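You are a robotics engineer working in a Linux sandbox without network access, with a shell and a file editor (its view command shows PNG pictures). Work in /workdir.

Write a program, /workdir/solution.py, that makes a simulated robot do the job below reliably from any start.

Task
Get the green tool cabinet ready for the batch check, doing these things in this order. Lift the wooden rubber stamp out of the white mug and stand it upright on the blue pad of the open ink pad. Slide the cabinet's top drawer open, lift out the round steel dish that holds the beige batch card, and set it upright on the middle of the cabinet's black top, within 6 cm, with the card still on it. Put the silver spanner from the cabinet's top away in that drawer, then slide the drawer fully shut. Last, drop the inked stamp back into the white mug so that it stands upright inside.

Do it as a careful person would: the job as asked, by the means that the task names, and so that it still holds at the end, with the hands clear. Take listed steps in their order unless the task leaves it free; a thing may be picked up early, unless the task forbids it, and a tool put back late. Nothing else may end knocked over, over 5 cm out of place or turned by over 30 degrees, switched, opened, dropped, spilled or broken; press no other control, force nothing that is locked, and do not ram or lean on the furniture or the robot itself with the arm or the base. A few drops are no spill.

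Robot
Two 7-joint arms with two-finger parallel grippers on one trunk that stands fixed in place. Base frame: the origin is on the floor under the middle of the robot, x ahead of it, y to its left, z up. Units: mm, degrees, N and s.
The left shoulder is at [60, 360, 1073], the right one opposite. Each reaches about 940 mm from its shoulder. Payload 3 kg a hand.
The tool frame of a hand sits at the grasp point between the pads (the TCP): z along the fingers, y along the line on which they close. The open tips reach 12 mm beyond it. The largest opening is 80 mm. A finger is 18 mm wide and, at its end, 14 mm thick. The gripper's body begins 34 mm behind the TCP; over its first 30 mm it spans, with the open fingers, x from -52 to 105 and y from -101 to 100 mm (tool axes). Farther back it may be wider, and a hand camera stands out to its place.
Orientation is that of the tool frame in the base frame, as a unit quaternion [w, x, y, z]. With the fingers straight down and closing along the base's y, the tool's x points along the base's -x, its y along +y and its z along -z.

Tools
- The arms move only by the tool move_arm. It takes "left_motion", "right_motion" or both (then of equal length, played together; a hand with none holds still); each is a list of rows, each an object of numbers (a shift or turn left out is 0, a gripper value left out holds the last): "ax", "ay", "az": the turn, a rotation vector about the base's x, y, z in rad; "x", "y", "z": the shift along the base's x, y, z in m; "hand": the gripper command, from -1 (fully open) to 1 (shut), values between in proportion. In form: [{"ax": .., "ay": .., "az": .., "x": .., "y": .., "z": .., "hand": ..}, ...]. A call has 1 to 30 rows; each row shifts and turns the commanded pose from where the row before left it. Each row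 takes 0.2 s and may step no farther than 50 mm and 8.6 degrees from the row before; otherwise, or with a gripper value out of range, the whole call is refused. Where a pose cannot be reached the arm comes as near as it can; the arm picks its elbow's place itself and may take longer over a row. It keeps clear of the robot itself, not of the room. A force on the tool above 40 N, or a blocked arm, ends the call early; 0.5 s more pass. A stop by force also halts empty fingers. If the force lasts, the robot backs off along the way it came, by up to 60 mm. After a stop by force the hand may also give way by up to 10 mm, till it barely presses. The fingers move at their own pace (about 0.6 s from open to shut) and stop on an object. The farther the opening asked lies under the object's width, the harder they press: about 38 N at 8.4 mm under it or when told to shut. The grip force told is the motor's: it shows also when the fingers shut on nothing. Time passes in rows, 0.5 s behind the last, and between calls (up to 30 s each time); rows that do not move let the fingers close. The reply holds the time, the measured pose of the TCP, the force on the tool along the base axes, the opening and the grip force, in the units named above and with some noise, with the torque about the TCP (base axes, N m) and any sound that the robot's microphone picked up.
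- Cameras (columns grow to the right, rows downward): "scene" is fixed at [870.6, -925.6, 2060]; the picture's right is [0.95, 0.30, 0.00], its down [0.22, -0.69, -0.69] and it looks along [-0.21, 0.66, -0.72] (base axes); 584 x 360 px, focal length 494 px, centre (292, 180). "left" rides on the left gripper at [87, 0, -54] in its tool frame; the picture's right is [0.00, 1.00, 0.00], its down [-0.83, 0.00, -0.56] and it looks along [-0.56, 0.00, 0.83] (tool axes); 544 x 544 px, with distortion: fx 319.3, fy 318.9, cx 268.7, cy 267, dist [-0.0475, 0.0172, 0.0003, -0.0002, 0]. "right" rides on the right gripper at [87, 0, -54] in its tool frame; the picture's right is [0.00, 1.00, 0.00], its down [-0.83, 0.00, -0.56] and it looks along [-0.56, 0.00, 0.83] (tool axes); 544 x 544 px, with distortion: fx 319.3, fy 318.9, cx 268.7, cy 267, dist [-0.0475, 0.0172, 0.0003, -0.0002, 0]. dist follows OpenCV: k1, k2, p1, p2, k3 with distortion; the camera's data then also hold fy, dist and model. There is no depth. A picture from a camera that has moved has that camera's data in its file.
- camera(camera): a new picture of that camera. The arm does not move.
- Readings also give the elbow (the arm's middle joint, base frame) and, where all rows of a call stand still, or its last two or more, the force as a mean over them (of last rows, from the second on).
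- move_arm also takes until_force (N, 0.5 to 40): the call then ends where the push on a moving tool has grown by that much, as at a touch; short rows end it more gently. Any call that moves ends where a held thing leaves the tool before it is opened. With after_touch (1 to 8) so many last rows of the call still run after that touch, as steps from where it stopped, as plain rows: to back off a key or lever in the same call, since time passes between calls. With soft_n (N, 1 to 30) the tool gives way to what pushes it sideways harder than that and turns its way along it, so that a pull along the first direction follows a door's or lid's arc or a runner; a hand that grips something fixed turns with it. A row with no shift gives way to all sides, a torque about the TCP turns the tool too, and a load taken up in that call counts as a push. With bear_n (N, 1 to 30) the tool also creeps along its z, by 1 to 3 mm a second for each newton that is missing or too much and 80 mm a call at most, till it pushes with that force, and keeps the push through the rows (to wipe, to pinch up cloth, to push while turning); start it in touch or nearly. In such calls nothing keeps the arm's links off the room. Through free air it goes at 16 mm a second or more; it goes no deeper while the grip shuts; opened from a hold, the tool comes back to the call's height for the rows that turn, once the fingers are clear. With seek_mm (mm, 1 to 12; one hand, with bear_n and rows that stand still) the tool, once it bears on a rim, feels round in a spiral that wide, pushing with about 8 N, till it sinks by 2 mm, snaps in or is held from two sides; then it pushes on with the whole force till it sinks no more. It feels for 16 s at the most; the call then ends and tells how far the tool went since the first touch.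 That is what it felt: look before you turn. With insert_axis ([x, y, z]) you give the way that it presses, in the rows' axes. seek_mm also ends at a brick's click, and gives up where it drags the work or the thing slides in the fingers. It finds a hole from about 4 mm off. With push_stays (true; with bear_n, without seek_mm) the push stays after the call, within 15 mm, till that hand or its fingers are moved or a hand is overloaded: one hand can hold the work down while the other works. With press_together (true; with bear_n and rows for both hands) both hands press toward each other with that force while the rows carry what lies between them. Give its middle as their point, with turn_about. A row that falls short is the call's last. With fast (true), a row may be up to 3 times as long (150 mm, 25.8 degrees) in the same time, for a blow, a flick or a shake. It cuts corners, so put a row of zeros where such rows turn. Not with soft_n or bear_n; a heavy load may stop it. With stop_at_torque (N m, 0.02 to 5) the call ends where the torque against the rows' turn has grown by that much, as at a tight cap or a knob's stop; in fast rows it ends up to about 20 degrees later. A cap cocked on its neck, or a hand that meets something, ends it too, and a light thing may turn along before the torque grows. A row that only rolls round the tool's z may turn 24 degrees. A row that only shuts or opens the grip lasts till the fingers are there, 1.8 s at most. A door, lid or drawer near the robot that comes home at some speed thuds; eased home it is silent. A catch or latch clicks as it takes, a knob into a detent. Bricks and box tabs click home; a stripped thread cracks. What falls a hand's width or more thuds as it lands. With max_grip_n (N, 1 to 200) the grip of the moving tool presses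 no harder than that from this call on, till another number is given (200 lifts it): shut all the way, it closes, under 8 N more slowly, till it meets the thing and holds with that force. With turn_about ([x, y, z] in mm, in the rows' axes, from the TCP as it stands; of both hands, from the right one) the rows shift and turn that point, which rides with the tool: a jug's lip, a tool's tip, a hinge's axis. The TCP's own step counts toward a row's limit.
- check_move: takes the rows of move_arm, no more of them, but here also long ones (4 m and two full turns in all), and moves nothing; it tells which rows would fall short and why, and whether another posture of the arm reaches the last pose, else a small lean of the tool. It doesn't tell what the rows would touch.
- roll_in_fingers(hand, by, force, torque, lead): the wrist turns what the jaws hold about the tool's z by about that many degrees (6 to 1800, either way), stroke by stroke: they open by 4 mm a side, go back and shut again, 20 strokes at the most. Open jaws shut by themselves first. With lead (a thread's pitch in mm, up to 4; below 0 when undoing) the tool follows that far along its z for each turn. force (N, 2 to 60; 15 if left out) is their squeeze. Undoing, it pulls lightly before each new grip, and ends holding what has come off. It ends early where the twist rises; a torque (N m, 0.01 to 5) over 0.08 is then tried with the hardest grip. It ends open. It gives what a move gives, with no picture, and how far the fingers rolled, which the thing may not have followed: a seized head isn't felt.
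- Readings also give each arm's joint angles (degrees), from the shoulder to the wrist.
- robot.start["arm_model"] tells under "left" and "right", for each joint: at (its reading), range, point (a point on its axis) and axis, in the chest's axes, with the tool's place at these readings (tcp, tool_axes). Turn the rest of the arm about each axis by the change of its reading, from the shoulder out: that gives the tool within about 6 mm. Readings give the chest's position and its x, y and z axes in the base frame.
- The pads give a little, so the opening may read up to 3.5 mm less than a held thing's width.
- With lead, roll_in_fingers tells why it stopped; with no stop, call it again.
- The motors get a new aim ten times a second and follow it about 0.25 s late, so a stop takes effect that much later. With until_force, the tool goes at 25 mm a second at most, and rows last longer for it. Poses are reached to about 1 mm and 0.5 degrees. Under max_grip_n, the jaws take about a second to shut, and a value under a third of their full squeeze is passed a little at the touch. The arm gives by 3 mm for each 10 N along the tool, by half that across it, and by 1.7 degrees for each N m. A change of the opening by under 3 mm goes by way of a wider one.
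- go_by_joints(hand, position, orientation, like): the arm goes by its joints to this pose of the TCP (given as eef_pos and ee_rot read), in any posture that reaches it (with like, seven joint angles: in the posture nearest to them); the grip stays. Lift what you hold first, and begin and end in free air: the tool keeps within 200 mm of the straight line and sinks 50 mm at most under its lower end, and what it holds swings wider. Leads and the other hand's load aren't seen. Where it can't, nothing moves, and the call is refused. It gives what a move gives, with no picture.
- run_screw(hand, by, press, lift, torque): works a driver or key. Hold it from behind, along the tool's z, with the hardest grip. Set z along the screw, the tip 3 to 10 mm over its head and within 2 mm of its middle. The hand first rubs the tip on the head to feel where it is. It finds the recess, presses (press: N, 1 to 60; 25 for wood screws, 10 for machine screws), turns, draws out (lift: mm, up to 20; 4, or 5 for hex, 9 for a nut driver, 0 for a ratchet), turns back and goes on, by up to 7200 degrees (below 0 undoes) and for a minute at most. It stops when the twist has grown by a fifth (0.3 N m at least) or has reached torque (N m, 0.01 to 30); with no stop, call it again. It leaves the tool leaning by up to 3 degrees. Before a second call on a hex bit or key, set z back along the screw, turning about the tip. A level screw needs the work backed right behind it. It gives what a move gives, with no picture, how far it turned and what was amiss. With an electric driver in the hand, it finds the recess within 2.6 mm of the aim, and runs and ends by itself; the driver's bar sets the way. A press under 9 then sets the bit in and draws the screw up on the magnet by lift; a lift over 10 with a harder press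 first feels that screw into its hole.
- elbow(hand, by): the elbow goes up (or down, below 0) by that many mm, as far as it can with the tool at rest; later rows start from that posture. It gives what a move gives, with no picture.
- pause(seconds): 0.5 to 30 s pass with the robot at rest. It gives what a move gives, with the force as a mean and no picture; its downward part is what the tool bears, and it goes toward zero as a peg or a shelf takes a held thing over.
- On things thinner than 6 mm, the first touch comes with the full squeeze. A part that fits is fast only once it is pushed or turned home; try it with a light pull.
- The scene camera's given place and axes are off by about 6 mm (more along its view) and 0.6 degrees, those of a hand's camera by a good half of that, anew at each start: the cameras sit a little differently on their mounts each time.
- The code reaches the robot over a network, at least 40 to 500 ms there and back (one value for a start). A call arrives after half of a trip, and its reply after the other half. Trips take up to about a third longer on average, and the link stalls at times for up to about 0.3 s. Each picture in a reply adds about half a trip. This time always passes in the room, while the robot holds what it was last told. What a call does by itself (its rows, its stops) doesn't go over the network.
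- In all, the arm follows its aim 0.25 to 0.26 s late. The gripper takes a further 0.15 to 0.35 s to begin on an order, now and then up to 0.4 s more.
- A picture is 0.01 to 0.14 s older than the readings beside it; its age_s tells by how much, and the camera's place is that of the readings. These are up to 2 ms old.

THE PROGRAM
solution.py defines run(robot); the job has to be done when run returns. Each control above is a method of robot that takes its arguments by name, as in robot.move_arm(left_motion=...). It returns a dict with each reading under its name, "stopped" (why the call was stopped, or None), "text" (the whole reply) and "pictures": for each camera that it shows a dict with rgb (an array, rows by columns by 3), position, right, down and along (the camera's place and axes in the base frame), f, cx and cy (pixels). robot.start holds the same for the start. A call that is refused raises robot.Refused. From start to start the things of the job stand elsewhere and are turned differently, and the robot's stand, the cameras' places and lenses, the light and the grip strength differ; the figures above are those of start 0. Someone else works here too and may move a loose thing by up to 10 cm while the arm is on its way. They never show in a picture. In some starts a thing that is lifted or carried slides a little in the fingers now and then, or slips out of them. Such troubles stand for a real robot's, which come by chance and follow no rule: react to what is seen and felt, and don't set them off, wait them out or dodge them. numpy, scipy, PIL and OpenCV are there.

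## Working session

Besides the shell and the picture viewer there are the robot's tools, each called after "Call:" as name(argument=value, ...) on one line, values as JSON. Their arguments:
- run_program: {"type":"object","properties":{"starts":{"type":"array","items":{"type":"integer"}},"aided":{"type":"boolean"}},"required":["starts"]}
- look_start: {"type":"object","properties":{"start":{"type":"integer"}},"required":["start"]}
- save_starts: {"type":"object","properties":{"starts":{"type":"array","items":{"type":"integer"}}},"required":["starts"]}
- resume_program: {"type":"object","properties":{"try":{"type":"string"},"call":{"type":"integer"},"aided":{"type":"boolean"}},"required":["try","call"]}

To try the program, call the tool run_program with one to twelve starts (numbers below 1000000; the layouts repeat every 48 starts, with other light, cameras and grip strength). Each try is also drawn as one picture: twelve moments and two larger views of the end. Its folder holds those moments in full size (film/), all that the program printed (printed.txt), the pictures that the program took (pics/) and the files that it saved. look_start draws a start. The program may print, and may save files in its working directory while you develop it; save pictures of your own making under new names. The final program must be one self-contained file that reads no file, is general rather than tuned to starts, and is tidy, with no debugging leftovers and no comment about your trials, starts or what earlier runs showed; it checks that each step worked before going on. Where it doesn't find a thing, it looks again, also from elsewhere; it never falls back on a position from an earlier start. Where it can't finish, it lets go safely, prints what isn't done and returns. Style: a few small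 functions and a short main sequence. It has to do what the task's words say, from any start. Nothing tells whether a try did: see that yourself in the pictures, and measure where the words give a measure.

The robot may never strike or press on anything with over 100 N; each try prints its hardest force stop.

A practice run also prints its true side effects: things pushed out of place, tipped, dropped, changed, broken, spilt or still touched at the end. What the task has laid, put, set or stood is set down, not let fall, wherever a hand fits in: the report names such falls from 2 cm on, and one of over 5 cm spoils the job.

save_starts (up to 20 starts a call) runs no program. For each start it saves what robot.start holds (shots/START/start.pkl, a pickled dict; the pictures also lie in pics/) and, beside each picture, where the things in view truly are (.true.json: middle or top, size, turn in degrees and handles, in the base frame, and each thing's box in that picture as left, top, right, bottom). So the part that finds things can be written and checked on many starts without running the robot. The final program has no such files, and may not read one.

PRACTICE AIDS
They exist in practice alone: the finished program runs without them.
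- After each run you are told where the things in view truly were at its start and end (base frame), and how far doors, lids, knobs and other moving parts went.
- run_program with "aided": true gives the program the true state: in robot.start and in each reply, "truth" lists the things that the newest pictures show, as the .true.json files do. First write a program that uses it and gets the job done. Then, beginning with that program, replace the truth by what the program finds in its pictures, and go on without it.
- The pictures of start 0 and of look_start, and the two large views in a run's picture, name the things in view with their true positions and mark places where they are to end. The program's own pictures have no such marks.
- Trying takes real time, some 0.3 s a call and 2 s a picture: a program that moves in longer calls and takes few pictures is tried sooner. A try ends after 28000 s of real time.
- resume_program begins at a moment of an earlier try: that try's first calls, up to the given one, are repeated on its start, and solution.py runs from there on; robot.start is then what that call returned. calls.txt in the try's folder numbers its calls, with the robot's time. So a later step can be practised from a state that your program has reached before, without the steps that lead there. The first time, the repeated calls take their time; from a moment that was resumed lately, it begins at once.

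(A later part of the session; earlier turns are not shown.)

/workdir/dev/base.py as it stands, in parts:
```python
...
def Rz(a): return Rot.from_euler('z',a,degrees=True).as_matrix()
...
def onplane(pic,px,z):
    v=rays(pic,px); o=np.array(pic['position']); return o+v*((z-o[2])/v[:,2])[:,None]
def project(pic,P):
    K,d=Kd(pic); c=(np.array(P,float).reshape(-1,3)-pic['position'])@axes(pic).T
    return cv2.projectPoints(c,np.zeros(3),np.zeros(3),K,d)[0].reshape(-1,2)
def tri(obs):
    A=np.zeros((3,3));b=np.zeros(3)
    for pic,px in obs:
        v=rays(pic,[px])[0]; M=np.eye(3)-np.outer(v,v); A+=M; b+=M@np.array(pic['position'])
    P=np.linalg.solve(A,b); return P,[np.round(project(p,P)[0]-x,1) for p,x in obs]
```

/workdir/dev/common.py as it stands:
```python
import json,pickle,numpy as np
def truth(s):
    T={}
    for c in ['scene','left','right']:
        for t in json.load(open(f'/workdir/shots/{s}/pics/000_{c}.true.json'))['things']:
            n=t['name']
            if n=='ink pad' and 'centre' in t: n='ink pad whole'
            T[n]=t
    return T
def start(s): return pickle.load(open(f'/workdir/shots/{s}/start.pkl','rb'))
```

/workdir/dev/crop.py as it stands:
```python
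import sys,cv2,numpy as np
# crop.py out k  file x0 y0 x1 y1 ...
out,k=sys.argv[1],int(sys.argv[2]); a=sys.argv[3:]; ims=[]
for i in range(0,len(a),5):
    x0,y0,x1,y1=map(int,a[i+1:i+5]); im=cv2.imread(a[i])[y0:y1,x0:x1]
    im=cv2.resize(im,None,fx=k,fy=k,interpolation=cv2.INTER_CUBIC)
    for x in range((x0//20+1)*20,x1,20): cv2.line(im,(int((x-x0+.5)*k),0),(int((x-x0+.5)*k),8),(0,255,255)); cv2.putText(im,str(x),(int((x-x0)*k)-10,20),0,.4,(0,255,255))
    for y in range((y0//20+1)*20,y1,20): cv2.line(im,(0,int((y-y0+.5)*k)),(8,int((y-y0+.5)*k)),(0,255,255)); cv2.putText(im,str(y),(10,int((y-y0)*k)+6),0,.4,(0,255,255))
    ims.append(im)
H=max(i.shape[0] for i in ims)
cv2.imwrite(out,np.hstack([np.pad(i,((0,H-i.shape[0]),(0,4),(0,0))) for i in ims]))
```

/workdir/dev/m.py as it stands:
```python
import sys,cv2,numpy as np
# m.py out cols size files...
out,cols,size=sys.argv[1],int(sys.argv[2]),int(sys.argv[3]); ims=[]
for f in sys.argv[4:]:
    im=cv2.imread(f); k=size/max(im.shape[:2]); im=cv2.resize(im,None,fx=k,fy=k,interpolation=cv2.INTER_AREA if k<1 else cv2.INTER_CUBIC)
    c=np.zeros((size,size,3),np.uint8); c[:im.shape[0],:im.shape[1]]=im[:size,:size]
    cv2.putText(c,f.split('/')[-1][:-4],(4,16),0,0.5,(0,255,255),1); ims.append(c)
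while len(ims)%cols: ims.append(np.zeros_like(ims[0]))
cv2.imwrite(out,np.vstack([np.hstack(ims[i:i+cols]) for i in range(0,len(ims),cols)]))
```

View /workdir/dev/v.png

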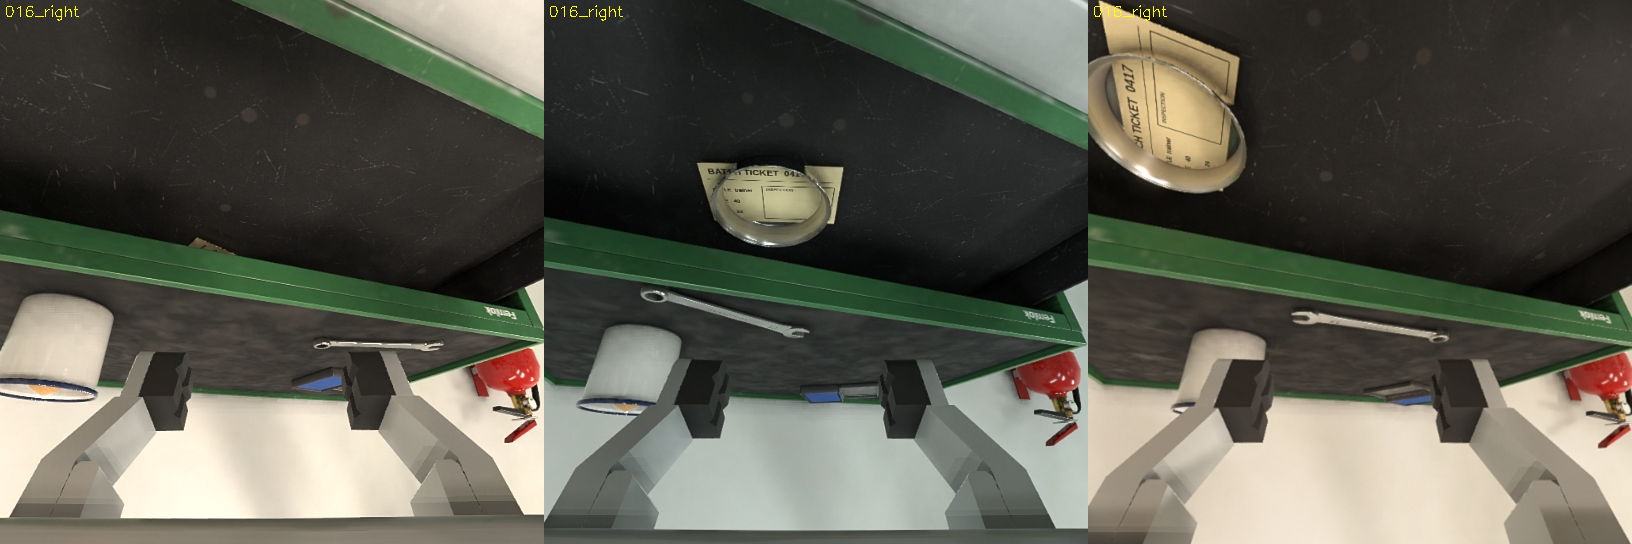

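```bash
cd /workdir
cd dev; cat > rect.py <<'E'
from base import *
from common import *
def cab(s):
    T=truth(s); c=np.array(T['tool cabinet top']['top']); a=-np.array(T['top tool cabinet drawer']['axis']); return c,np.degrees(np.arctan2(a[1],a[0]))
def rectify(pic,c,yaw,z,U,V,k):
    uu,vv=np.meshgrid(np.arange(*U,k),np.arange(*V,k),indexing='ij')
    P=np.stack([uu,vv,0*uu],-1)@Rz(yaw).T+[c[0],c[1],z]
    px=project(pic,P).reshape(*uu.shape,2).astype(np.float32)
    return cv2.remap(pic['rgb'][:,:,::-1],px[...,0],px[...,1],cv2.INTER_LINEAR)
if __name__=='__main__':
    np.set_printoptions(precision=0,suppress=True)
    P=lambda s,c:start(s)['pictures'][c]
    print('post',onplane(P(0,'scene'),[(100,195)],740),onplane(P(20,'scene'),[(158,165)],740),onplane(P(18,'scene'),[(490,183)],740))
    print('post top',tri([(P(0,'scene'),(28,22)),(P(18,'scene'),(548,45))]))
    k=544/440
    print('wall foot',onplane(P(1,'left'),[(330*k,163*k)],0)-cab(1)[0],onplane(P(7,'left'),[(380*k,186*k)],0)-cab(7)[0])
    p=P(15,'scene');q=P(11,'scene')
    obs=[]
    for s,px in [(15,(440,10)),(16,(428,7)),(17,(433,26)),(11,(430,82)),(2,(407,42))]:
        p=dict(P(s,'scene')); p['position']=p['position']-cab(s)[0]*[1,1,0]; obs.append((p,px))
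    print('extinguisher top',tri(obs))
E
python3 rect.py
```

```text
post [[-151.    2.  740.]] [[-188.   16.  740.]] [[-182.   12.  740.]]
post top (array([-152.,   14., 1357.]), [array([11., 17.]), array([ 15., -15.])])
wall foot [[ 208.  922. -960.]] [[ 225. 1150. -960.]]
extinguisher top (array([ 112.,  697., 1064.]), [array([ 7., -3.]), array([1., 4.]), array([-11.,   4.]), array([3., 1.]), array([ 0., -6.])])
```

```bash
cd /workdir; python3 - <<'E'
import sys; sys.path.insert(0,'dev')
from common import *
import cv2
ims=[]
for s,c in [(1,'left'),(7,'right'),(19,'right'),(47,'left'),(13,'left'),(18,'right')]:
    im=start(s)['pictures'][c]['rgb'][:,:,::-1]
    a=np.hstack([im[325:485,60:190],im[325:485,350:480]])
    ims.append(cv2.resize(a,None,fx=2.2,fy=2.2,interpolation=cv2.INTER_CUBIC))
cv2.imwrite('dev/v.png',np.vstack([np.hstack(ims[:3]),np.hstack(ims[3:])]))
E
```

```text
(no output)
```

View /workdir/dev/v.png

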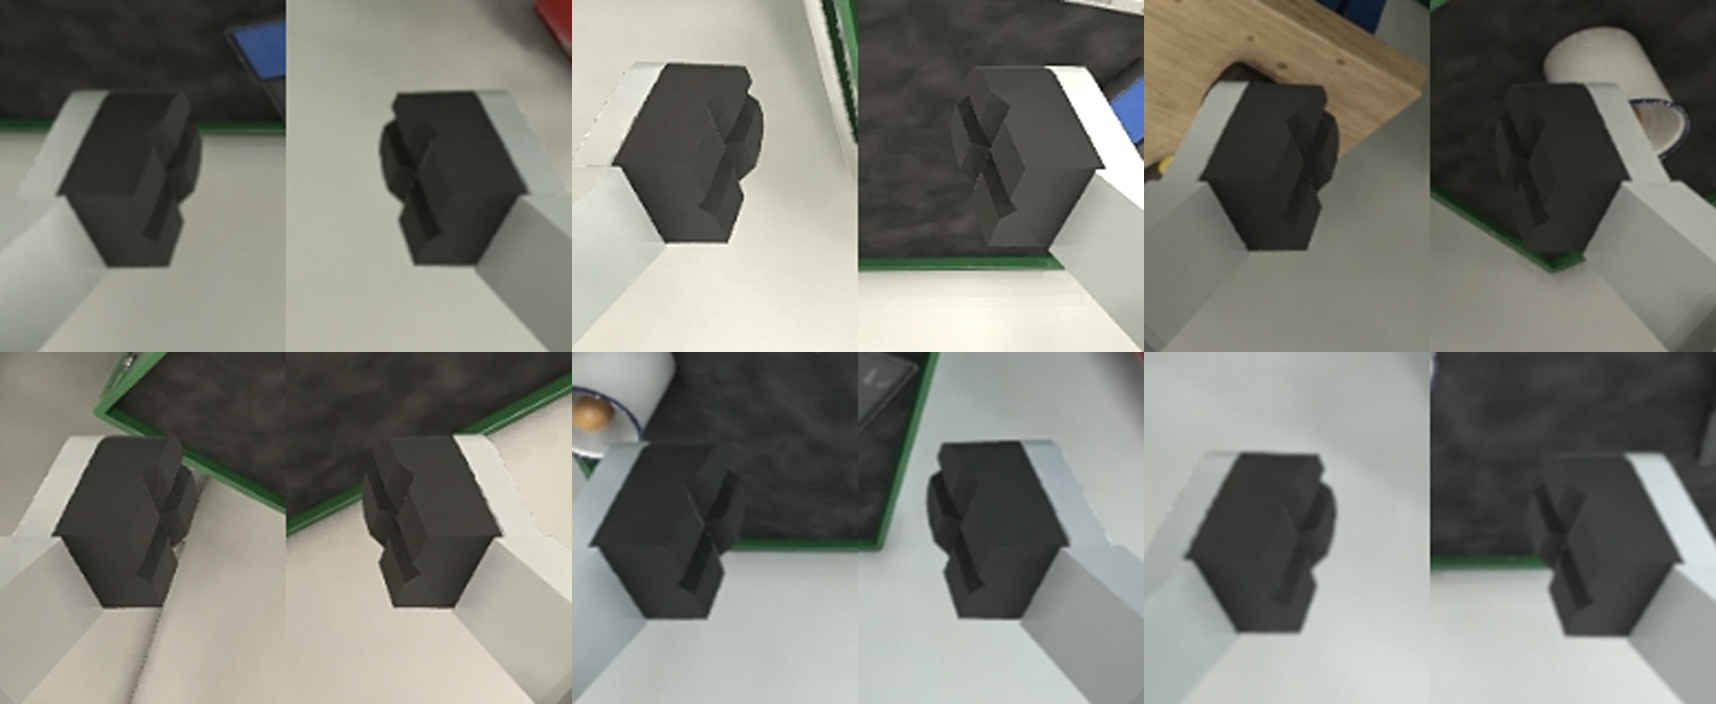

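```bash
cd /workdir/dev; cat > col.py <<'E'
from rect import *
np.set_printoptions(precision=2,suppress=True,linewidth=200)
S={}
for s in range(52):
    T=truth(s); d=start(s); c,yaw=cab(s)
    for cam in ('left','right','scene'):
        pic=d['pictures'][cam]; im=pic['rgb'].astype(float); H,W=im.shape[:2]
        def at(P,r=2):
            x,y=np.round(project(pic,P)[0]).astype(int)
            if not(12<x<W-12 and 12<y<H-12) or (cam!='scene' and y>335): return None
            return im[y-r:y+r+1,x-r:x+r+1].reshape(-1,3)
        m=at(c,6)
        if m is None: continue
        m=np.median(m,0); S.setdefault('mat',[]).append(m)
        p=T['ink pad']; y=np.radians(p['yaw'])
        items={'pad':p['top'],'lid':np.array(p['top'])+Rz(p['yaw'])@[0,75,-10],'knob':np.array(T['rubber stamp']['centre'])+[0,0,30]}
        for n,P in items.items():
            a=at(P,2 if n!='knob' else 5)
            if a is None: continue
            v=np.median(a,0) if n!='knob' else a[np.argsort(a[:,0]-a[:,2])[-8:]].mean(0)
            S.setdefault(n,[]).append(v); S.setdefault(n+'/mat',[]).append(v/m)
        a=at(T['spanner']['centre'],6)
        if a is not None:
            v=a[np.argsort(a.sum(1))[-15:]].mean(0); S.setdefault('spanner',[]).append(v); S.setdefault('spanner/mat',[]).append(v/m)
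for n,v in S.items():
    v=np.array(v); ch=v/v.sum(1,keepdims=True)*3
    print('%12s'%n,len(v),'lum',np.percentile(v.mean(1),[0,10,50,90,100]),'r-b',np.percentile(ch[:,0]-ch[:,2],[0,10,50,90,100]),'g',np.percentile(ch[:,1],[0,50,100]))
E
python3 col.py
```

```text
         mat 101 lum [29.67 36.   43.67 54.   95.  ] r-b [-0.13  0.    0.1   0.19  0.27] g [0.99 1.02 1.04]
         pad 73 lum [ 28.67  74.67  85.33 101.6  108.  ] r-b [-1.   -0.92 -0.84 -0.72  0.  ] g [0.87 0.9  0.98]
     pad/mat 73 lum [0.3  1.81 2.07 2.2  2.38] r-b [-0.99 -0.96 -0.92 -0.89 -0.21] g [0.85 0.87 0.97]
         lid 80 lum [ 51.    59.67  72.33  86.47 106.  ] r-b [-0.93  0.    0.09  0.19  0.26] g [0.88 1.01 1.04]
     lid/mat 80 lum [0.88 1.46 1.62 1.89 2.21] r-b [-1.12 -0.02  0.01  0.03  0.06] g [0.85 0.99 1.01]
     spanner 98 lum [ 95.2  120.05 160.51 216.96 254.96] r-b [-0.06  0.    0.07  0.12  0.18] g [1.   1.01 1.04]
 spanner/mat 98 lum [1.39 2.81 3.67 4.73 5.96] r-b [-0.28 -0.1  -0.02  0.02  0.08] g [0.95 1.   1.01]
        knob 71 lum [ 35.08 108.54 123.79 142.04 163.71] r-b [0.5  0.61 0.7  0.78 0.89] g [0.98 1.01 1.04]
    knob/mat 71 lum [0.36 2.44 2.94 3.19 3.48] r-b [0.46 0.55 0.62 0.67 0.76] g [0.97 1.   1.02]
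```

```bash
cd /workdir
mkdir -p src; cat > src/a_head.py <<'E'
"""Get the tool cabinet ready for the batch check.

Lengths are in mm, angles in degrees.  Poses are 4 x 4 matrices in the cabinet's frame: the origin
is on the floor under the middle of the top, x points to the wall, y to the left and z up.  A
thing's own origin is the middle of its foot.
"""
from itertools import product

import cv2
import numpy as np
from scipy.spatial.transform import Rotation

# The cabinet
TOP, RIM, RAIL, FLOOR = 960, 966, 931, 852      # heights: mat, its rim, the top's underside, drawer floor
MAT = np.array([218, 328])                      # half sizes of the black mat
FACE, WALL = -230, 238                          # x of the cabinet's front and of the wall behind it
LIP, PULL, PULL_TOP = -262, 916, 928            # the pull: x of its lip when shut, its middle and top height
INSIDE_FRONT, INSIDE_SIDE, TRAVEL = -210, 300, 372

# The things
KNOB, MUG_FLOOR, MUG_HEIGHT, PAD_HEIGHT, CARD_HEIGHT = 62, 4, 80, 14, 14


class Failed(Exception):
    """A step that can't be finished."""


# ------------------------------------------------------------------------------------- geometry

def at(x=0, y=0, z=0, yaw=0):
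    pose = turn("z", yaw)
    pose[:3, 3] = x, y, z
    return pose


def turn(axis, angle):
    pose = np.eye(4)
    pose[:3, :3] = Rotation.from_euler(axis, angle, degrees=True).as_matrix()
    return pose


def hand_down(azimuth=0, lean=0, roll=0):
    """Fingers down, leaning toward the azimuth; at roll 0 the camera is on the low, near side."""
    return turn("z", azimuth) @ turn("y", 180 - lean) @ turn("z", roll)


def shifted(poses, by):
    poses = np.array(poses)
    poses[..., :3, 3] += by
    return poses


def raised(pose, height):
    return shifted(pose, [0, 0, height - pose[2, 3]])


def placed(poses, points):
    """Points given in the frame of each pose, in the outer frame."""
    return np.asarray(points, float) @ np.swapaxes(poses[..., :3, :3], -1, -2) + poses[..., None, :3, 3]


def yaw_of(pose):
    return np.degrees(np.arctan2(pose[1, 0], pose[0, 0]))


def gap(a, b):
    return np.linalg.norm(a[:3, 3] - b[:3, 3])


def unit(v):
    return v / np.linalg.norm(v, axis=-1, keepdims=True)


def grid(*axes):
    return np.array(list(product(*axes)), float)


def ring(radius, z=0, count=16):
    a = np.arange(count) * 2 * np.pi / count
    return np.c_[radius * np.cos(a), radius * np.sin(a), np.full(count, z)]


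def box(x0, x1, y0, y1, z0, z1):
    return (x0 + x1) / 2, (y0 + y1) / 2, (z0 + z1) / 2, (x1 - x0) / 2, (y1 - y0) / 2, (z1 - z0) / 2, 0


def cylinder(centre, radius, z0, z1):
    return centre[0], centre[1], (z0 + z1) / 2, 0, 0, (z1 - z0) / 2, radius


def clearance(points, solids):
    """Distance of each set of points (..., n, 3) from the nearest solid; below 0 inside one."""
    x, y, z = np.ascontiguousarray(np.moveaxis(points, -1, 0), np.float32)
    least = np.full(points.shape[:-2], np.inf)
    for cx, cy, cz, hx, hy, hz, radius in np.array(solids, np.float32):
        dx, dy, dz = abs(x - cx) - hx, abs(y - cy) - hy, abs(z - cz) - hz
        side = np.sqrt(dx.clip(0) ** 2 + dy.clip(0) ** 2) + np.maximum(dx, dy).clip(None, 0) - radius
        distance = np.sqrt(side.clip(0) ** 2 + dz.clip(0) ** 2) + np.maximum(side, dz).clip(None, 0)
        least = np.minimum(least, distance.min(-1))
    return least

E
cat > src/c_arm.py <<'E'

# ----------------------------------------------------------------------------------------- arms

FINGERS = np.vstack([grid([-9, 9], [-27, 27], [11, -6]), grid([-10, 10], [-40, 40], [-26])])
HAND = np.vstack([
    grid([-19, 19], np.linspace(-100, 100, 9), [-34]), grid([-26, 26], np.linspace(-100, 100, 5), [-65, -95]),
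    grid([-52], [-15, 15], [-45, -83]), grid([72, 109], [-15, 15], [-49, -83]), [[45, 0, -76]],
    ring(45, -105, 8), ring(60, -135, 8), ring(48, -170, 8)])
STRETCH = 719                                   # shoulder to wrist with the elbow straight
HIGH = 1220                                     # above this height the hands travel freely


class Arm:
    """One arm, moved by poses in the cabinet's frame."""

    def __init__(self, robot, name, cabinet):
        self.robot, self.name, self.cabinet = robot, name, cabinet
        self.side = 1 if name == "left" else -1
        self.shoulder = placed(np.linalg.inv(cabinet), [[60, 360 * self.side, 1073]])[0]
        self.reply = robot.start
        self.aim = self.pose()
        self.parked = False

    def read(self, what):
        return self.reply[f"{self.name}_{what}"]

    def pose(self):
        return np.linalg.inv(self.cabinet) @ tool_pose(self.reply, self.name)

    def wrist(self, poses):
        """For tool poses: the wrist's place, the reach to spare, and the angle of the last joint."""
        x, z = poses[..., :3, 0], poses[..., :3, 2]
        out = poses[..., :3, 3] - 207 * z - self.shoulder
        across = unit(out - (out * z).sum(-1, keepdims=True) * z)
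        out = out - 88 * across
        roll = np.degrees(np.arctan2(-(x * np.cross(z, across)).sum(-1), -(x * across).sum(-1)))
        return self.shoulder + out, STRETCH - np.linalg.norm(out, axis=-1), (225 - self.side * roll) % 360 - 225

    def slack(self, poses):
        """How far (mm or degrees) the poses are from the limits of the arm."""
        _, spare, roll = self.wrist(poses)
        return np.minimum.reduce([spare, STRETCH - spare - 300, 110 - roll, roll + 200])

    def body(self, poses):
        """Points on the outside of the hand, the wrist and the forearm."""
        wrist = self.wrist(poses)[0]
        back = unit(self.shoulder - wrist)
        aside = unit(np.cross(back, [0, 0, 1]))
        under = [wrist + a * back + b * aside - [0, 0, 58] for a in (0, 70, 140) for b in (-80, -27, 27, 80)]
        return np.concatenate([placed(poses, HAND), np.stack(under, -2)], -2)

    def within_reach(self, pose):
        """The pose, drawn toward the shoulder as far as the reach asks."""
        while self.wrist(pose)[1] < 4:
            pose = shifted(pose, 2 * unit((self.shoulder - pose[:3, 3]) * [1, 1, 0]))
        return pose

    def rows(self, poses, step=45, swing=8):
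        rows, last = [], self.aim
        for pose in poses:
            shift = pose[:3, 3] - last[:3, 3]
            spin = Rotation.from_matrix(pose[:3, :3] @ last[:3, :3].T).as_rotvec()
            count = int(max(np.linalg.norm(shift) / step, np.degrees(np.linalg.norm(spin)) / swing)) + 1
            values = np.r_[self.cabinet[:3, :3] @ shift / 1000, self.cabinet[:3, :3] @ spin] / count
            rows += [dict(zip(("x", "y", "z", "ax", "ay", "az"), values.tolist()))] * count
            last = pose
        return rows

    def can_move(self, *poses):
        rows = self.rows(poses, step=1000, swing=170)
        return "fall short" not in self.robot.check_move(**{self.name + "_motion": rows})["text"]

    def move(self, *poses, step=45, **options):
        """Go through the poses in straight lines; False if the arm stopped or fell short."""
        rows, self.parked = self.rows(poses, step), False
        for first in range(0, len(rows), 30):
            self.reply = self.robot.move_arm(**{self.name + "_motion": rows[first:first + 30]}, **options)
            if self.reply["stopped"] or "out of reach" in self.reply["text"]:
                self.aim = self.pose()
                return False
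        self.aim = poses[-1]
        return True

    def grip(self, opening):
        """Set the fingers and return how far apart they stand."""
        self.reply = self.robot.move_arm(**{self.name + "_motion": [{"hand": 1 - opening / 40}]})
        return self.read("opening")

    def rise(self):
        if self.aim[2, 3] < HIGH - 1:
            self.move(self.within_reach(raised(self.aim, HIGH)))

    def fly(self, pose):
        """Take the empty hand to a high pose, and the arm to its plain elbow-up posture."""
        self.rise()
        pose = self.within_reach(pose)
        wrist, _, roll = self.wrist(pose)
        out = self.cabinet[:3, :3] @ (wrist - self.shoulder)
        goal = self.cabinet @ pose
        self.reply = self.robot.go_by_joints(
            hand=self.name, position=goal[:3, 3].tolist(),
            orientation=np.roll(Rotation.from_matrix(goal[:3, :3]).as_quat(), 1).tolist(),
            like=[float(-self.side * np.degrees(np.arctan2(out[1], out[0]))), 20, 0, 80, 0, 80, float(roll)])
        self.aim, self.parked = self.pose() if self.reply["stopped"] else pose, False

    def park(self):
        if not self.parked:
            azimuth = 25 * self.side - yaw_of(self.cabinet)
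            self.fly(at(*self.shoulder[:2], 1350, azimuth) @ at(480) @ hand_down())
            self.parked = True


def tool_pose(reply, hand):
    """A hand's measured pose in the base frame."""
    pose = at(*reply[hand + "_eef_pos"])
    pose[:3, :3] = Rotation.from_quat(np.roll(reply[hand + "_ee_rot"], -1)).as_matrix()
    return pose

E
```

```text
(no output)
```

```bash
cd /workdir; cat > src/d_plan.py <<'E'

# ------------------------------------------------------------------------------------- planning

class Kind:
    """How a thing is handled: its grips with their costs, its outline, and the fingers' settings."""

    def __init__(self, grips, outline, opening, width, carry):
        self.grips = np.array([grip for grip, _ in grips])
        self.costs = np.array([cost for _, cost in grips], float)
        self.outline, self.opening, self.width, self.carry = outline, opening, width, carry


def tip_depth(lean):
    """How far the lowest corner of a leaning finger lies under the grasp point."""
    return 11 * np.cos(np.radians(lean)) + 9 * np.sin(np.radians(lean))


KINDS = {
    "stamp": Kind([(at(z=KNOB) @ hand_down(azimuth, lean, roll) @ at(z=-4.5), 0.25 * lean)
                   for azimuth, lean, roll in grid(range(0, 360, 15), (0, 8, 16, 24, 32, 40, 50), (0, 180))],
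                  grid([-31, 0, 31], [-16, 16], [3, 19]), opening=38, width=(24, 33), carry=1052),
    "dish": Kind([(at(yaw=angle) @ at(y=48, z=17) @ turn("x", -16) @ at(z=tip_depth(lean))
                   @ hand_down(azimuth, lean, roll), 0.2 * lean)
                  for angle, azimuth, lean, roll in grid(range(0, 360, 15), (0, 180), (0, 15, 30, 42), (0, 180))
                  if lean or not azimuth],
                 np.vstack([ring(55, 35), ring(45, 3), grid([-64, 0, 64], [-38, 38], [CARD_HEIGHT])]),
                 opening=24, width=(0.5, 8), carry=1070),
    "spanner": Kind([(at(x=along, z=1 + tip_depth(lean)) @ hand_down(azimuth, lean, roll), 0.2 * abs(along) + 0.4 * lean)
                     for along, azimuth, lean, roll in grid(range(-48, 49, 12), (0, 180), (0, 12, 25), (0, 180))
                     if lean or not azimuth],
                    grid(np.linspace(-87, 87, 7), [-13, 13], [4]), opening=26, width=(6, 16), carry=1070)}
AMPLE = 22                                      # more room than this makes a pose no better


class Room:
    """What is known of the cabinet: where the things are and how far the drawer is out."""

    def __init__(self):
        self.things, self.drawer = {}, 0.0

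    def in_mug(self, poses):
        return np.linalg.norm(poses[..., :2, 3] - self.things["mug"][:2, 3], axis=-1) < 25

    def surfaces(self):
        return [box(FACE, -FACE, -340, 340, RAIL, TOP), box(LIP - self.drawer, -FACE, -313, 313, 0, FLOOR),
                box(WALL, 2000, -3000, 3000, 0, 3000)]

    def obstacles(self, but=()):
        """The rim, the drawer's walls and the things, as boxes and cylinders."""
        solids = [box(LIP - self.drawer, INSIDE_FRONT - self.drawer, -313, 313, 800, PULL_TOP)]
        for s in (-1, 1):
            solids += [box(*sorted([s * MAT[0], -s * FACE]), -340, 340, RAIL, RIM),
                       box(FACE, -FACE, *sorted([s * MAT[1], s * 340]), RAIL, RIM),
                       box(INSIDE_FRONT - self.drawer, 0, *sorted([s * INSIDE_SIDE, s * 320]), 800, PULL_TOP)]
        parts = {"mug": [(0, 0, 44, 80), (62, 0, 14, 72)], "stamp": [(0, 0, 16, 78), (0, 0, 35, 20)],
                 "dish": [(0, 0, 56, 35), (0, 0, 74, 15)],
                 "pad": [(x, y, 42, 2) for x in (-22, 22) for y in (0, 72)],
                 "spanner": [(x, 0, 16, 9) for x in range(-72, 73, 24)]}
        for name, pose in self.things.items():
            if name not in but:
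                solids += [cylinder(placed(pose, [[x, y, 0]])[0], radius, pose[2, 3] - 20, pose[2, 3] + height)
                           for x, y, radius, height in parts[name]]
        return solids

    def ways(self, name, poses):
        """For each pose of a thing, the shifts that take it up to its carrying height."""
        kind, ways = KINDS[name], np.zeros((len(poses), 4, 3))
        under = placed(poses, kind.outline)[..., 0].max(-1) - FACE + 10
        ways[:, 2:, 0] = -np.where(poses[:, 2, 3] < RAIL, under.clip(0), 0)[:, None]
        ways[:, 1:3, 2] = 24
        ways[:, 2, 2] += 62 * (self.in_mug(poses) & (name == "stamp"))
        ways[:, 3, 2] = kind.carry - poses[:, 2, 3]
        return ways

    def ease(self, arm, name, poses, grips):
        """The least room (to the arm's limits and to the obstacles) with the thing at each of the
        poses in each of the grips, on the whole way up from there."""
        ways = self.ways(name, poses)
        ways = np.concatenate([ways, ways[:, 2:].mean(1, keepdims=True)], 1)
        tools = shifted(np.repeat((poses[:, None] @ grips)[:, :, None], 5, 2), ways[:, None])
        ease = np.minimum(arm.slack(tools[:, :, :3]).min(-1), AMPLE)
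        if name == "stamp":
            lean = np.degrees(np.arccos(-tools[:, :, 0, 2, 2].clip(-1, 1)))
            ease = np.where(self.in_mug(poses)[:, None], np.minimum(ease, 26 - 0.6 * lean), ease)
        tools, good = tools[ease > 0], ease > 0
        body = clearance(arm.body(tools), self.obstacles([name]) + self.surfaces()).min(-1)
        beside = [name, "mug", "pad"] if name == "stamp" else [name]
        fingers = clearance(placed(tools, FINGERS), self.obstacles(beside)).min(-1)
        ease[good] = np.minimum.reduce([ease[good], body, fingers + 6])
        return ease

    def best_goals(self, arm, name, grips, goals):
        """For each grip: the worth of the best of the goals, and that goal."""
        poses, costs = goals
        ease = self.ease(arm, name, poses, grips)
        worth = np.where(ease > 0, ease, ease - 100) - costs[:, None]
        return worth.max(0), poses[worth.argmax(0)]

    def plan(self, arms, name, goals):
        """The worth, arm and grip of the best way to take a thing to one of the goals."""
        kind, plans = KINDS[name], []
        for arm in arms:
            take = self.ease(arm, name, self.things[name][None], kind.grips)[0]
            good = np.flatnonzero(take > 0)
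            if len(good):
                put = self.best_goals(arm, name, kind.grips[good], goals)[0]
                worth = np.minimum(take[good], put) + 0.2 * (take[good] + put) - kind.costs[good]
                plans.append((worth.max(), arm, kind.grips[good[worth.argmax()]]))
        return max(plans, key=lambda plan: plan[0], default=(-np.inf, None, None))

    def free(self, name, poses, costs, margin):
        """Those of the poses at which the thing touches nothing; a tight place costs more."""
        room = clearance(placed(poses, KINDS[name].outline), self.obstacles([name]))
        costs = costs + (margin - room).clip(0)
        return poses[room > 3], costs[room > 3]

    def on_pad(self):
        shifts = grid((-11, 0, 11), (-6, 0, 6), (-8, 0, 8, 172, 180, 188))
        off = abs(shifts[:, 0]) * 0.5 + abs(shifts[:, 1]) + abs((shifts[:, 2] + 90) % 180 - 90) * 0.7
        return np.array([self.things["pad"] @ at(x, y, 0, yaw) for x, y, yaw in shifts])[off < 12], off[off < 12]

    def into_mug(self):
        return np.array([self.things["mug"] @ at(z=MUG_FLOOR, yaw=yaw) for yaw in range(0, 360, 15)]), np.zeros(24)

    def on_middle(self):
        spots = np.vstack([[[0, 0, 0]], ring(20, count=6), ring(40, count=8)])
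        poses = np.array([at(x, y, TOP, yaw) for x, y, _ in spots for yaw in range(0, 360, 20)])
        return self.free("dish", poses, 0.25 * np.hypot(poses[:, 0, 3], poses[:, 1, 3]), 15)

    def into_drawer(self):
        middle = (INSIDE_FRONT - self.drawer + FACE) / 2
        spots = grid((-20, 0, 20), (-160, -80, 0, 80, 160), (0, 15, 30), range(0, 360, 30))
        poses = np.array([at(middle + x, y, FLOOR + z, yaw) for x, y, z, yaw in spots])
        return self.free("spanner", poses, abs(spots[:, :3]) @ [0.05, 0.01, 1.0], 12)

    def halfway(self, arms, name, goals):
        """Free places on the top from which one of the arms can take the thing on to the goals."""
        kind = KINDS[name]
        spots = grid(range(-170, 171, 30), range(-270, 271, 30), [TOP + 5])
        room = clearance(spots[:, None], self.obstacles([name]))
        far = np.max([np.linalg.norm(spots - arm.shoulder, axis=1) for arm in arms], 0)
        spots = spots[np.argsort(far - 2 * room.clip(None, 110) + 1000 * (room < 45))[:6]]
        poses = np.array([at(x, y, TOP, yaw) for x, y, _ in spots for yaw in range(0, 360, 30)])
        onward = np.full(len(poses), -200.0)
        for arm in arms:
            put = self.best_goals(arm, name, kind.grips, goals)[0]
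            good = put > -50
            if good.any():
                take = self.ease(arm, name, poses, kind.grips[good])
                worth = np.minimum(np.where(take > 0, take, take - 100), put[good]) - kind.costs[good]
                onward = np.maximum(onward, worth.max(1))
        return poses, onward.max() - onward

E
cat > src/e_job.py <<'E'

# ---------------------------------------------------------------------------------------- doing

class Job:
    """The robot's two arms at work on the cabinet."""

    def __init__(self, robot):
        self.robot, self.room = robot, Room()
        self.eyes = Eyes(robot, self.room)
        self.arms = [Arm(robot, name, self.eyes.cabinet) for name in ("left", "right")]

    def make_way_for(self, arm):
        for other in self.arms:
            if other is not arm:
                other.park()

    def find(self, *names):
        """Look afresh for the things, from one place after another."""
        missing = set(names) - self.eyes.look("scene")
        if missing:
            raise Failed("I can't find the " + " and the ".join(missing))

    def way(self, arm, name, pose, grip):
        """The hand's poses from a thing's place up to its carrying height."""
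        tools = [shifted(pose @ grip, by) for by in self.room.ways(name, pose[None])[0]]
        return tools[:1] + [arm.within_reach(tool) for tool in tools[1:]]

    def pick(self, arm, name, grip):
        """Take a thing up; False if it wasn't where expected or didn't come along."""
        kind, things = KINDS[name], self.room.things
        expected = things[name]
        above = self.way(arm, name, expected, grip)[-1]
        self.make_way_for(arm)
        arm.fly(raised(above, HIGH))
        arm.grip(kind.opening)
        arm.move(above)
        if name not in self.eyes.look(arm.name) or gap(things[name], expected) > 15:
            return False
        way = self.way(arm, name, things[name], grip)
        if not arm.move(*way[:0:-1], step=25):
            return False
        arm.move(way[0], until_force=4)
        if gap(arm.pose(), way[0]) < 5 and kind.width[0] < arm.grip(0) < kind.width[1]:
            return arm.move(*way[1:], step=20)
        arm.grip(kind.opening)
        arm.move(*way[1:])
        return False

    def carry(self, arm, goal):
        """Take the held thing, level, to a pose: by the way round that the wrist allows."""
        start, spin = arm.aim, yaw_of(goal @ np.linalg.inv(arm.aim))
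        paths = [np.array([shifted(at(*start[:3, 3], angle * t) @ at(*-start[:3, 3]) @ start, t * (goal - start)[:3, 3])
                           for t in np.linspace(0, 1, 2 + int(abs(angle) / 24))])
                 for angle in (spin, spin - 360 * np.sign(spin))]
        path = min(paths, key=lambda poses: abs(np.diff(arm.wrist(poses)[2])).sum())
        return arm.move(*[arm.within_reach(pose) for pose in path[1:-1]], goal, step=30)

    def put(self, arm, name, grip, goals):
        """Set the held thing down at the best of the goals and take the hand away."""
        kind = KINDS[name]
        for look in (True, False):
            goal = self.room.best_goals(arm, name, grip[None], goals())[1][0]
            way = self.way(arm, name, goal, grip)
            if not self.carry(arm, way[-1]):
                return
            if look:
                self.eyes.look(arm.name, held=name)
        arm.move(way[2], way[1], shifted(way[0], [0, 0, 12]), step=20)
        arm.move(shifted(way[0], [0, 0, -8]), until_force=3)
        self.room.things[name] = arm.pose() @ np.linalg.inv(grip)
        arm.grip(kind.opening)
        arm.move(*way[1:], step=25)
        self.eyes.look(arm.name)

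    def bring(self, name, goals, done):
        """Move a thing to one of the goals, if need be by way of a stop on the top."""
        for _ in range(8):
            if done():
                return
            aims = goals
            worth, arm, grip = self.room.plan(self.arms, name, aims())
            if worth < 8:
                stops = self.room.halfway(self.arms, name, goals())
                detour = self.room.plan(self.arms, name, stops)
                if detour[0] > worth + 5 and not self.relayed:
                    (worth, arm, grip), aims = detour, lambda: stops
            log("plan", name, round(worth, 1), arm and arm.name, aims is goals)
            if worth < -50:
                raise Failed(f"the {name} or its place is out of my reach")
            if self.pick(arm, name, grip):
                self.put(arm, name, grip, aims)
                self.relayed = aims is not goals
            else:
                self.find(name)
        raise Failed(f"the {name} didn't get there")

    def widest(self):
        """How far the drawer can come out before it meets the foot of an arm."""
        widest = TRAVEL
        for x, y, _ in (arm.shoulder for arm in self.arms):
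            aside = max(abs(y) - 313, 0)
            if aside < 85:
                widest = min(widest, LIP - x - np.sqrt(85 ** 2 - aside ** 2))
        return widest

    def pull_way(self, to):
        """An arm and its poses for sliding the drawer: level fingers that pinch the pull."""
        def strain(choice):
            arm, y, azimuth = choice
            wrists = [[LIP - out - 207, y - 3.5 * azimuth, PULL] - arm.shoulder for out in (self.room.drawer, to)]
            return max(abs(np.linalg.norm(wrists, axis=1) - 480)) + 5 * abs(azimuth)

        for arm, y, azimuth in sorted(product(self.arms, range(-250, 251, 50), (0, -15, 15)), key=strain)[:30]:
            roll = 90 if arm.shoulder[1] > y else -90
            way = [at(LIP - out + x, y, PULL + z) @ hand_down(azimuth, lean, roll)
                   for out, x, z, lean in [(self.room.drawer, -45, 200, 45), (self.room.drawer, -30, 0, 90),
                                           (self.room.drawer, 3, 0, 90), (to, 3, 0, 90),
                                           (to, -22, 0, 90), (to, -22, 200, 45)]]
            if arm.can_move(*way):
                log("pull", arm.name, y, azimuth)
                return arm, way
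        raise Failed("no arm can follow the drawer's pull")

    def slide_drawer(self, to):
        self.make_way_for(None)
        arm, (above, before, start, end, behind, away) = self.pull_way(to)
        arm.grip(50)
        arm.move(above, before)
        arm.move(start, until_force=5)
        if not 20 < arm.grip(0) < 28:
            raise Failed("the fingers missed the drawer's pull")
        way = unit(end[:3, 3] - start[:3, 3])
        arm.move(shifted(end, -20 * way), step=18)
        arm.move(shifted(end, 0 * way if to else 8 * way), until_force=10)
        self.room.drawer += start[0, 3] - arm.pose()[0, 3]
        log("drawer", self.room.drawer)
        arm.grip(50)
        arm.move(behind, away)


def ink_stamp(job):
    room = job.room
    job.relayed = False
    job.find("mug", "stamp", "pad", "spanner")
    job.bring("stamp", room.on_pad, lambda: gap(room.things["stamp"], room.things["pad"]) < 18)


def open_drawer(job):
    job.slide_drawer(min(250, job.widest()))
    job.eyes.look("scene")
    if "dish" not in job.room.things or job.room.things["dish"][0, 3] > FACE - 100:
        if job.widest() > job.room.drawer + 10:
            job.room.things.pop("dish", None)
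            job.slide_drawer(job.widest())
    job.make_way_for(None)
    job.find("dish")


def move_dish(job):
    job.bring("dish", job.room.on_middle, lambda: gap(job.room.things["dish"], at(z=TOP)) < 52)


def stow_spanner(job):
    job.find("spanner")
    job.bring("spanner", job.room.into_drawer, lambda: job.room.things["spanner"][2, 3] < RAIL)


def shut_drawer(job):
    job.slide_drawer(0)
    job.room.things.pop("spanner")


def return_stamp(job):
    job.find("mug", "stamp")
    job.bring("stamp", job.room.into_mug, lambda: job.room.in_mug(job.room.things["stamp"]))


STEPS = [("stand the stamp on the ink pad", ink_stamp), ("open the top drawer", open_drawer),
         ("set the dish on the middle of the top", move_dish), ("put the spanner in the drawer", stow_spanner),
         ("shut the drawer", shut_drawer), ("put the stamp back in the mug", return_stamp)]


def run(robot):
    job, left = Job(robot), list(STEPS)
    try:
        while left:
            left[0][1](job)
            left.pop(0)
        job.make_way_for(None)
    except (Failed, robot.Refused) as why:
        print(f"Stopped: {why}. Not done:", "; ".join(name for name, _ in left))
E
cat > dev/truth_eyes.py <<'E'

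class Eyes:
    "development only: reads the true state"
    def __init__(self, robot, room):
        self.robot, self.room = robot, room
        T={t['name']:t for t in robot.start['truth']}
        a=-np.array(T['top tool cabinet drawer']['axis'])
        self.cabinet=at(*T['tool cabinet top']['top'][:2],0,np.degrees(np.arctan2(a[1],a[0])))
        self.take(robot.start['truth'],None)
    def take(self,truth,held):
        seen=set(); N={'rubber stamp':'stamp','enamel mug':'mug','spanner':'spanner','steel parts dish':'dish'}
        for t in truth:
            n=N.get(t['name'])
            if t['name']=='ink pad' and 'top' in t: n='pad'; p=at(*t['top'],t['yaw'])
            elif n is None: continue
            else:
                p=at(*t['centre'][:2],t['foot_top_z'][0]+(2 if n=='spanner' else 0),t['yaw'])
                if n=='mug': p=p@at(-15.5)
                if n=='dish': p=at(*t['centre'][:2],t['foot_top_z'][0],t['yaw'])
            p=np.linalg.inv(self.cabinet)@p
            if n==held: log('   held',n,p[:3,3],t.get('tilt')); continue
            old=self.room.things.get(n)
            if old is None or gap(old,p)>1.5 or t.get('tilt',0)>2: log('   truth',n,p[:3,3],round(yaw_of(p)),'tilt',t.get('tilt'),'was',None if old is None else old[:3,3])
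            self.room.things[n]=p; seen.add(n)
        return seen
    def look(self,camera,held=None):
        return self.take(self.robot.camera(camera=camera)['truth'],held)

E
cat > dev/harness.py <<'E'


# ---- development harness
import pickle, time
np.set_printoptions(precision=1, suppress=True, linewidth=200)
def log(*a): print(*a, file=open('log.txt', 'a'))
class Spy:
    def __init__(s, robot): s._r=robot; s.start=robot.start; s.Refused=robot.Refused; s.n=0; s.keep(robot.start)
    def keep(s,r):
        if r.get('pictures'): pickle.dump({k:v for k,v in r.items() if k!='text'},open('shot%03d.pkl'%s.n,'wb'))
    def __getattr__(s, name):
        def call(**kw):
            try: r=getattr(s._r,name)(**kw)
            except s.Refused as e: log('REFUSED',name,e); raise
            s.n+=1
            if name=='camera': log('#%d'%s.n,'camera',kw['camera']); s.keep(r); return r
            if name=='check_move':
                if 'short' in r['text']: log('#%d'%s.n,'check',r['text'][:130])
                return r
            h=kw.get('hand') or ('left' if 'left_motion' in kw else 'right')
            rows=kw.get(h+'_motion',[])
            ex=[l[:170] for l in r['text'].split('\n') if not l.startswith(('left_','right_','chest','clock','truth')) and 'joints allow' not in l]
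            log('#%d'%s.n,r['clock'],h[0].upper(),name[:4],len(rows),kw.get('until_force',''),np.array(r[h+'_eef_pos']),'F',np.array(r[h+'_wrist_force']),'w',r[h+'_opening'],'q',np.round(r[h+'_joint angles']).astype(int),*ex)
            return r
        return call
_run=run
def run(robot):
    t=time.process_time()
    try: _run(Spy(robot))
    finally: log('cpu',time.process_time()-t)
E
cat src/a_head.py dev/truth_eyes.py src/c_arm.py src/d_plan.py src/e_job.py dev/harness.py > solution.py; python3 -c "import solution"
```

```text
(no output)
```

Call:
run_program(starts=[4], aided=true)

```text
start 4: the program ran to its end; ended at 220 s after 135 calls; force stops 1, the hardest at 43 N; side effects: none; picture: runs/009_start4/film.png
truly, at the start (base frame, mm): rubber stamp middle [703.0, -200.0, 1003.0], turned 0.0 degrees; ink pad top [846.0, 178.0, 974.0], turned 126.0 degrees; top tool cabinet drawer middle [719.0, 0.0, 872.0], slid to 0.0 (shut 0.0, open 375.0); tool cabinet top top [818.0, 0.0, 960.0], turned -90.0 degrees; spanner middle [687.0, -97.0, 964.0], turned -6.0 degrees; enamel mug middle [718.0, -200.0, 1000.0], turned 0.0 degrees
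truly, at the end (base frame, mm): rubber stamp middle [702.0, -200.0, 1003.0], turned 0.0 degrees; ink pad top [846.0, 178.0, 974.0], turned 126.0 degrees; top tool cabinet drawer middle [501.0, 0.0, 872.0], slid to 218.1 (shut 0.0, open 375.0); steel parts dish middle [817.0, -1.0, 977.0], turned 158.0 degrees; tool cabinet top top [818.0, 0.0, 960.0], turned -90.0 degrees; spanner middle [525.0, 0.0, 856.0], turned 0.0 degrees; top tool cabinet drawer inside top [591.0, 0.0, 852.0], turned -90.0 degrees; enamel mug middle [718.0, -200.0, 1000.0], turned 0.0 degrees
truly, parts that move: top tool cabinet drawer slides from 0 (shut) to 375 (open) mm: 0 at the start, 0 to 248.5 on the way, 218.1 at the end; second tool cabinet drawer slides from 0 (shut) to 375 (open) mm: 0 at the start, 0 to 0 on the way, 0 at the end; third tool cabinet drawer slides from 0 (shut) to 375 (open) mm: 0 at the start, 0 to 0 on the way, 0 at the end; fourth tool cabinet drawer slides from 0 (shut) to 375 (open) mm: 0 at the start, 0 to 0 on the way, 0 at the end
```

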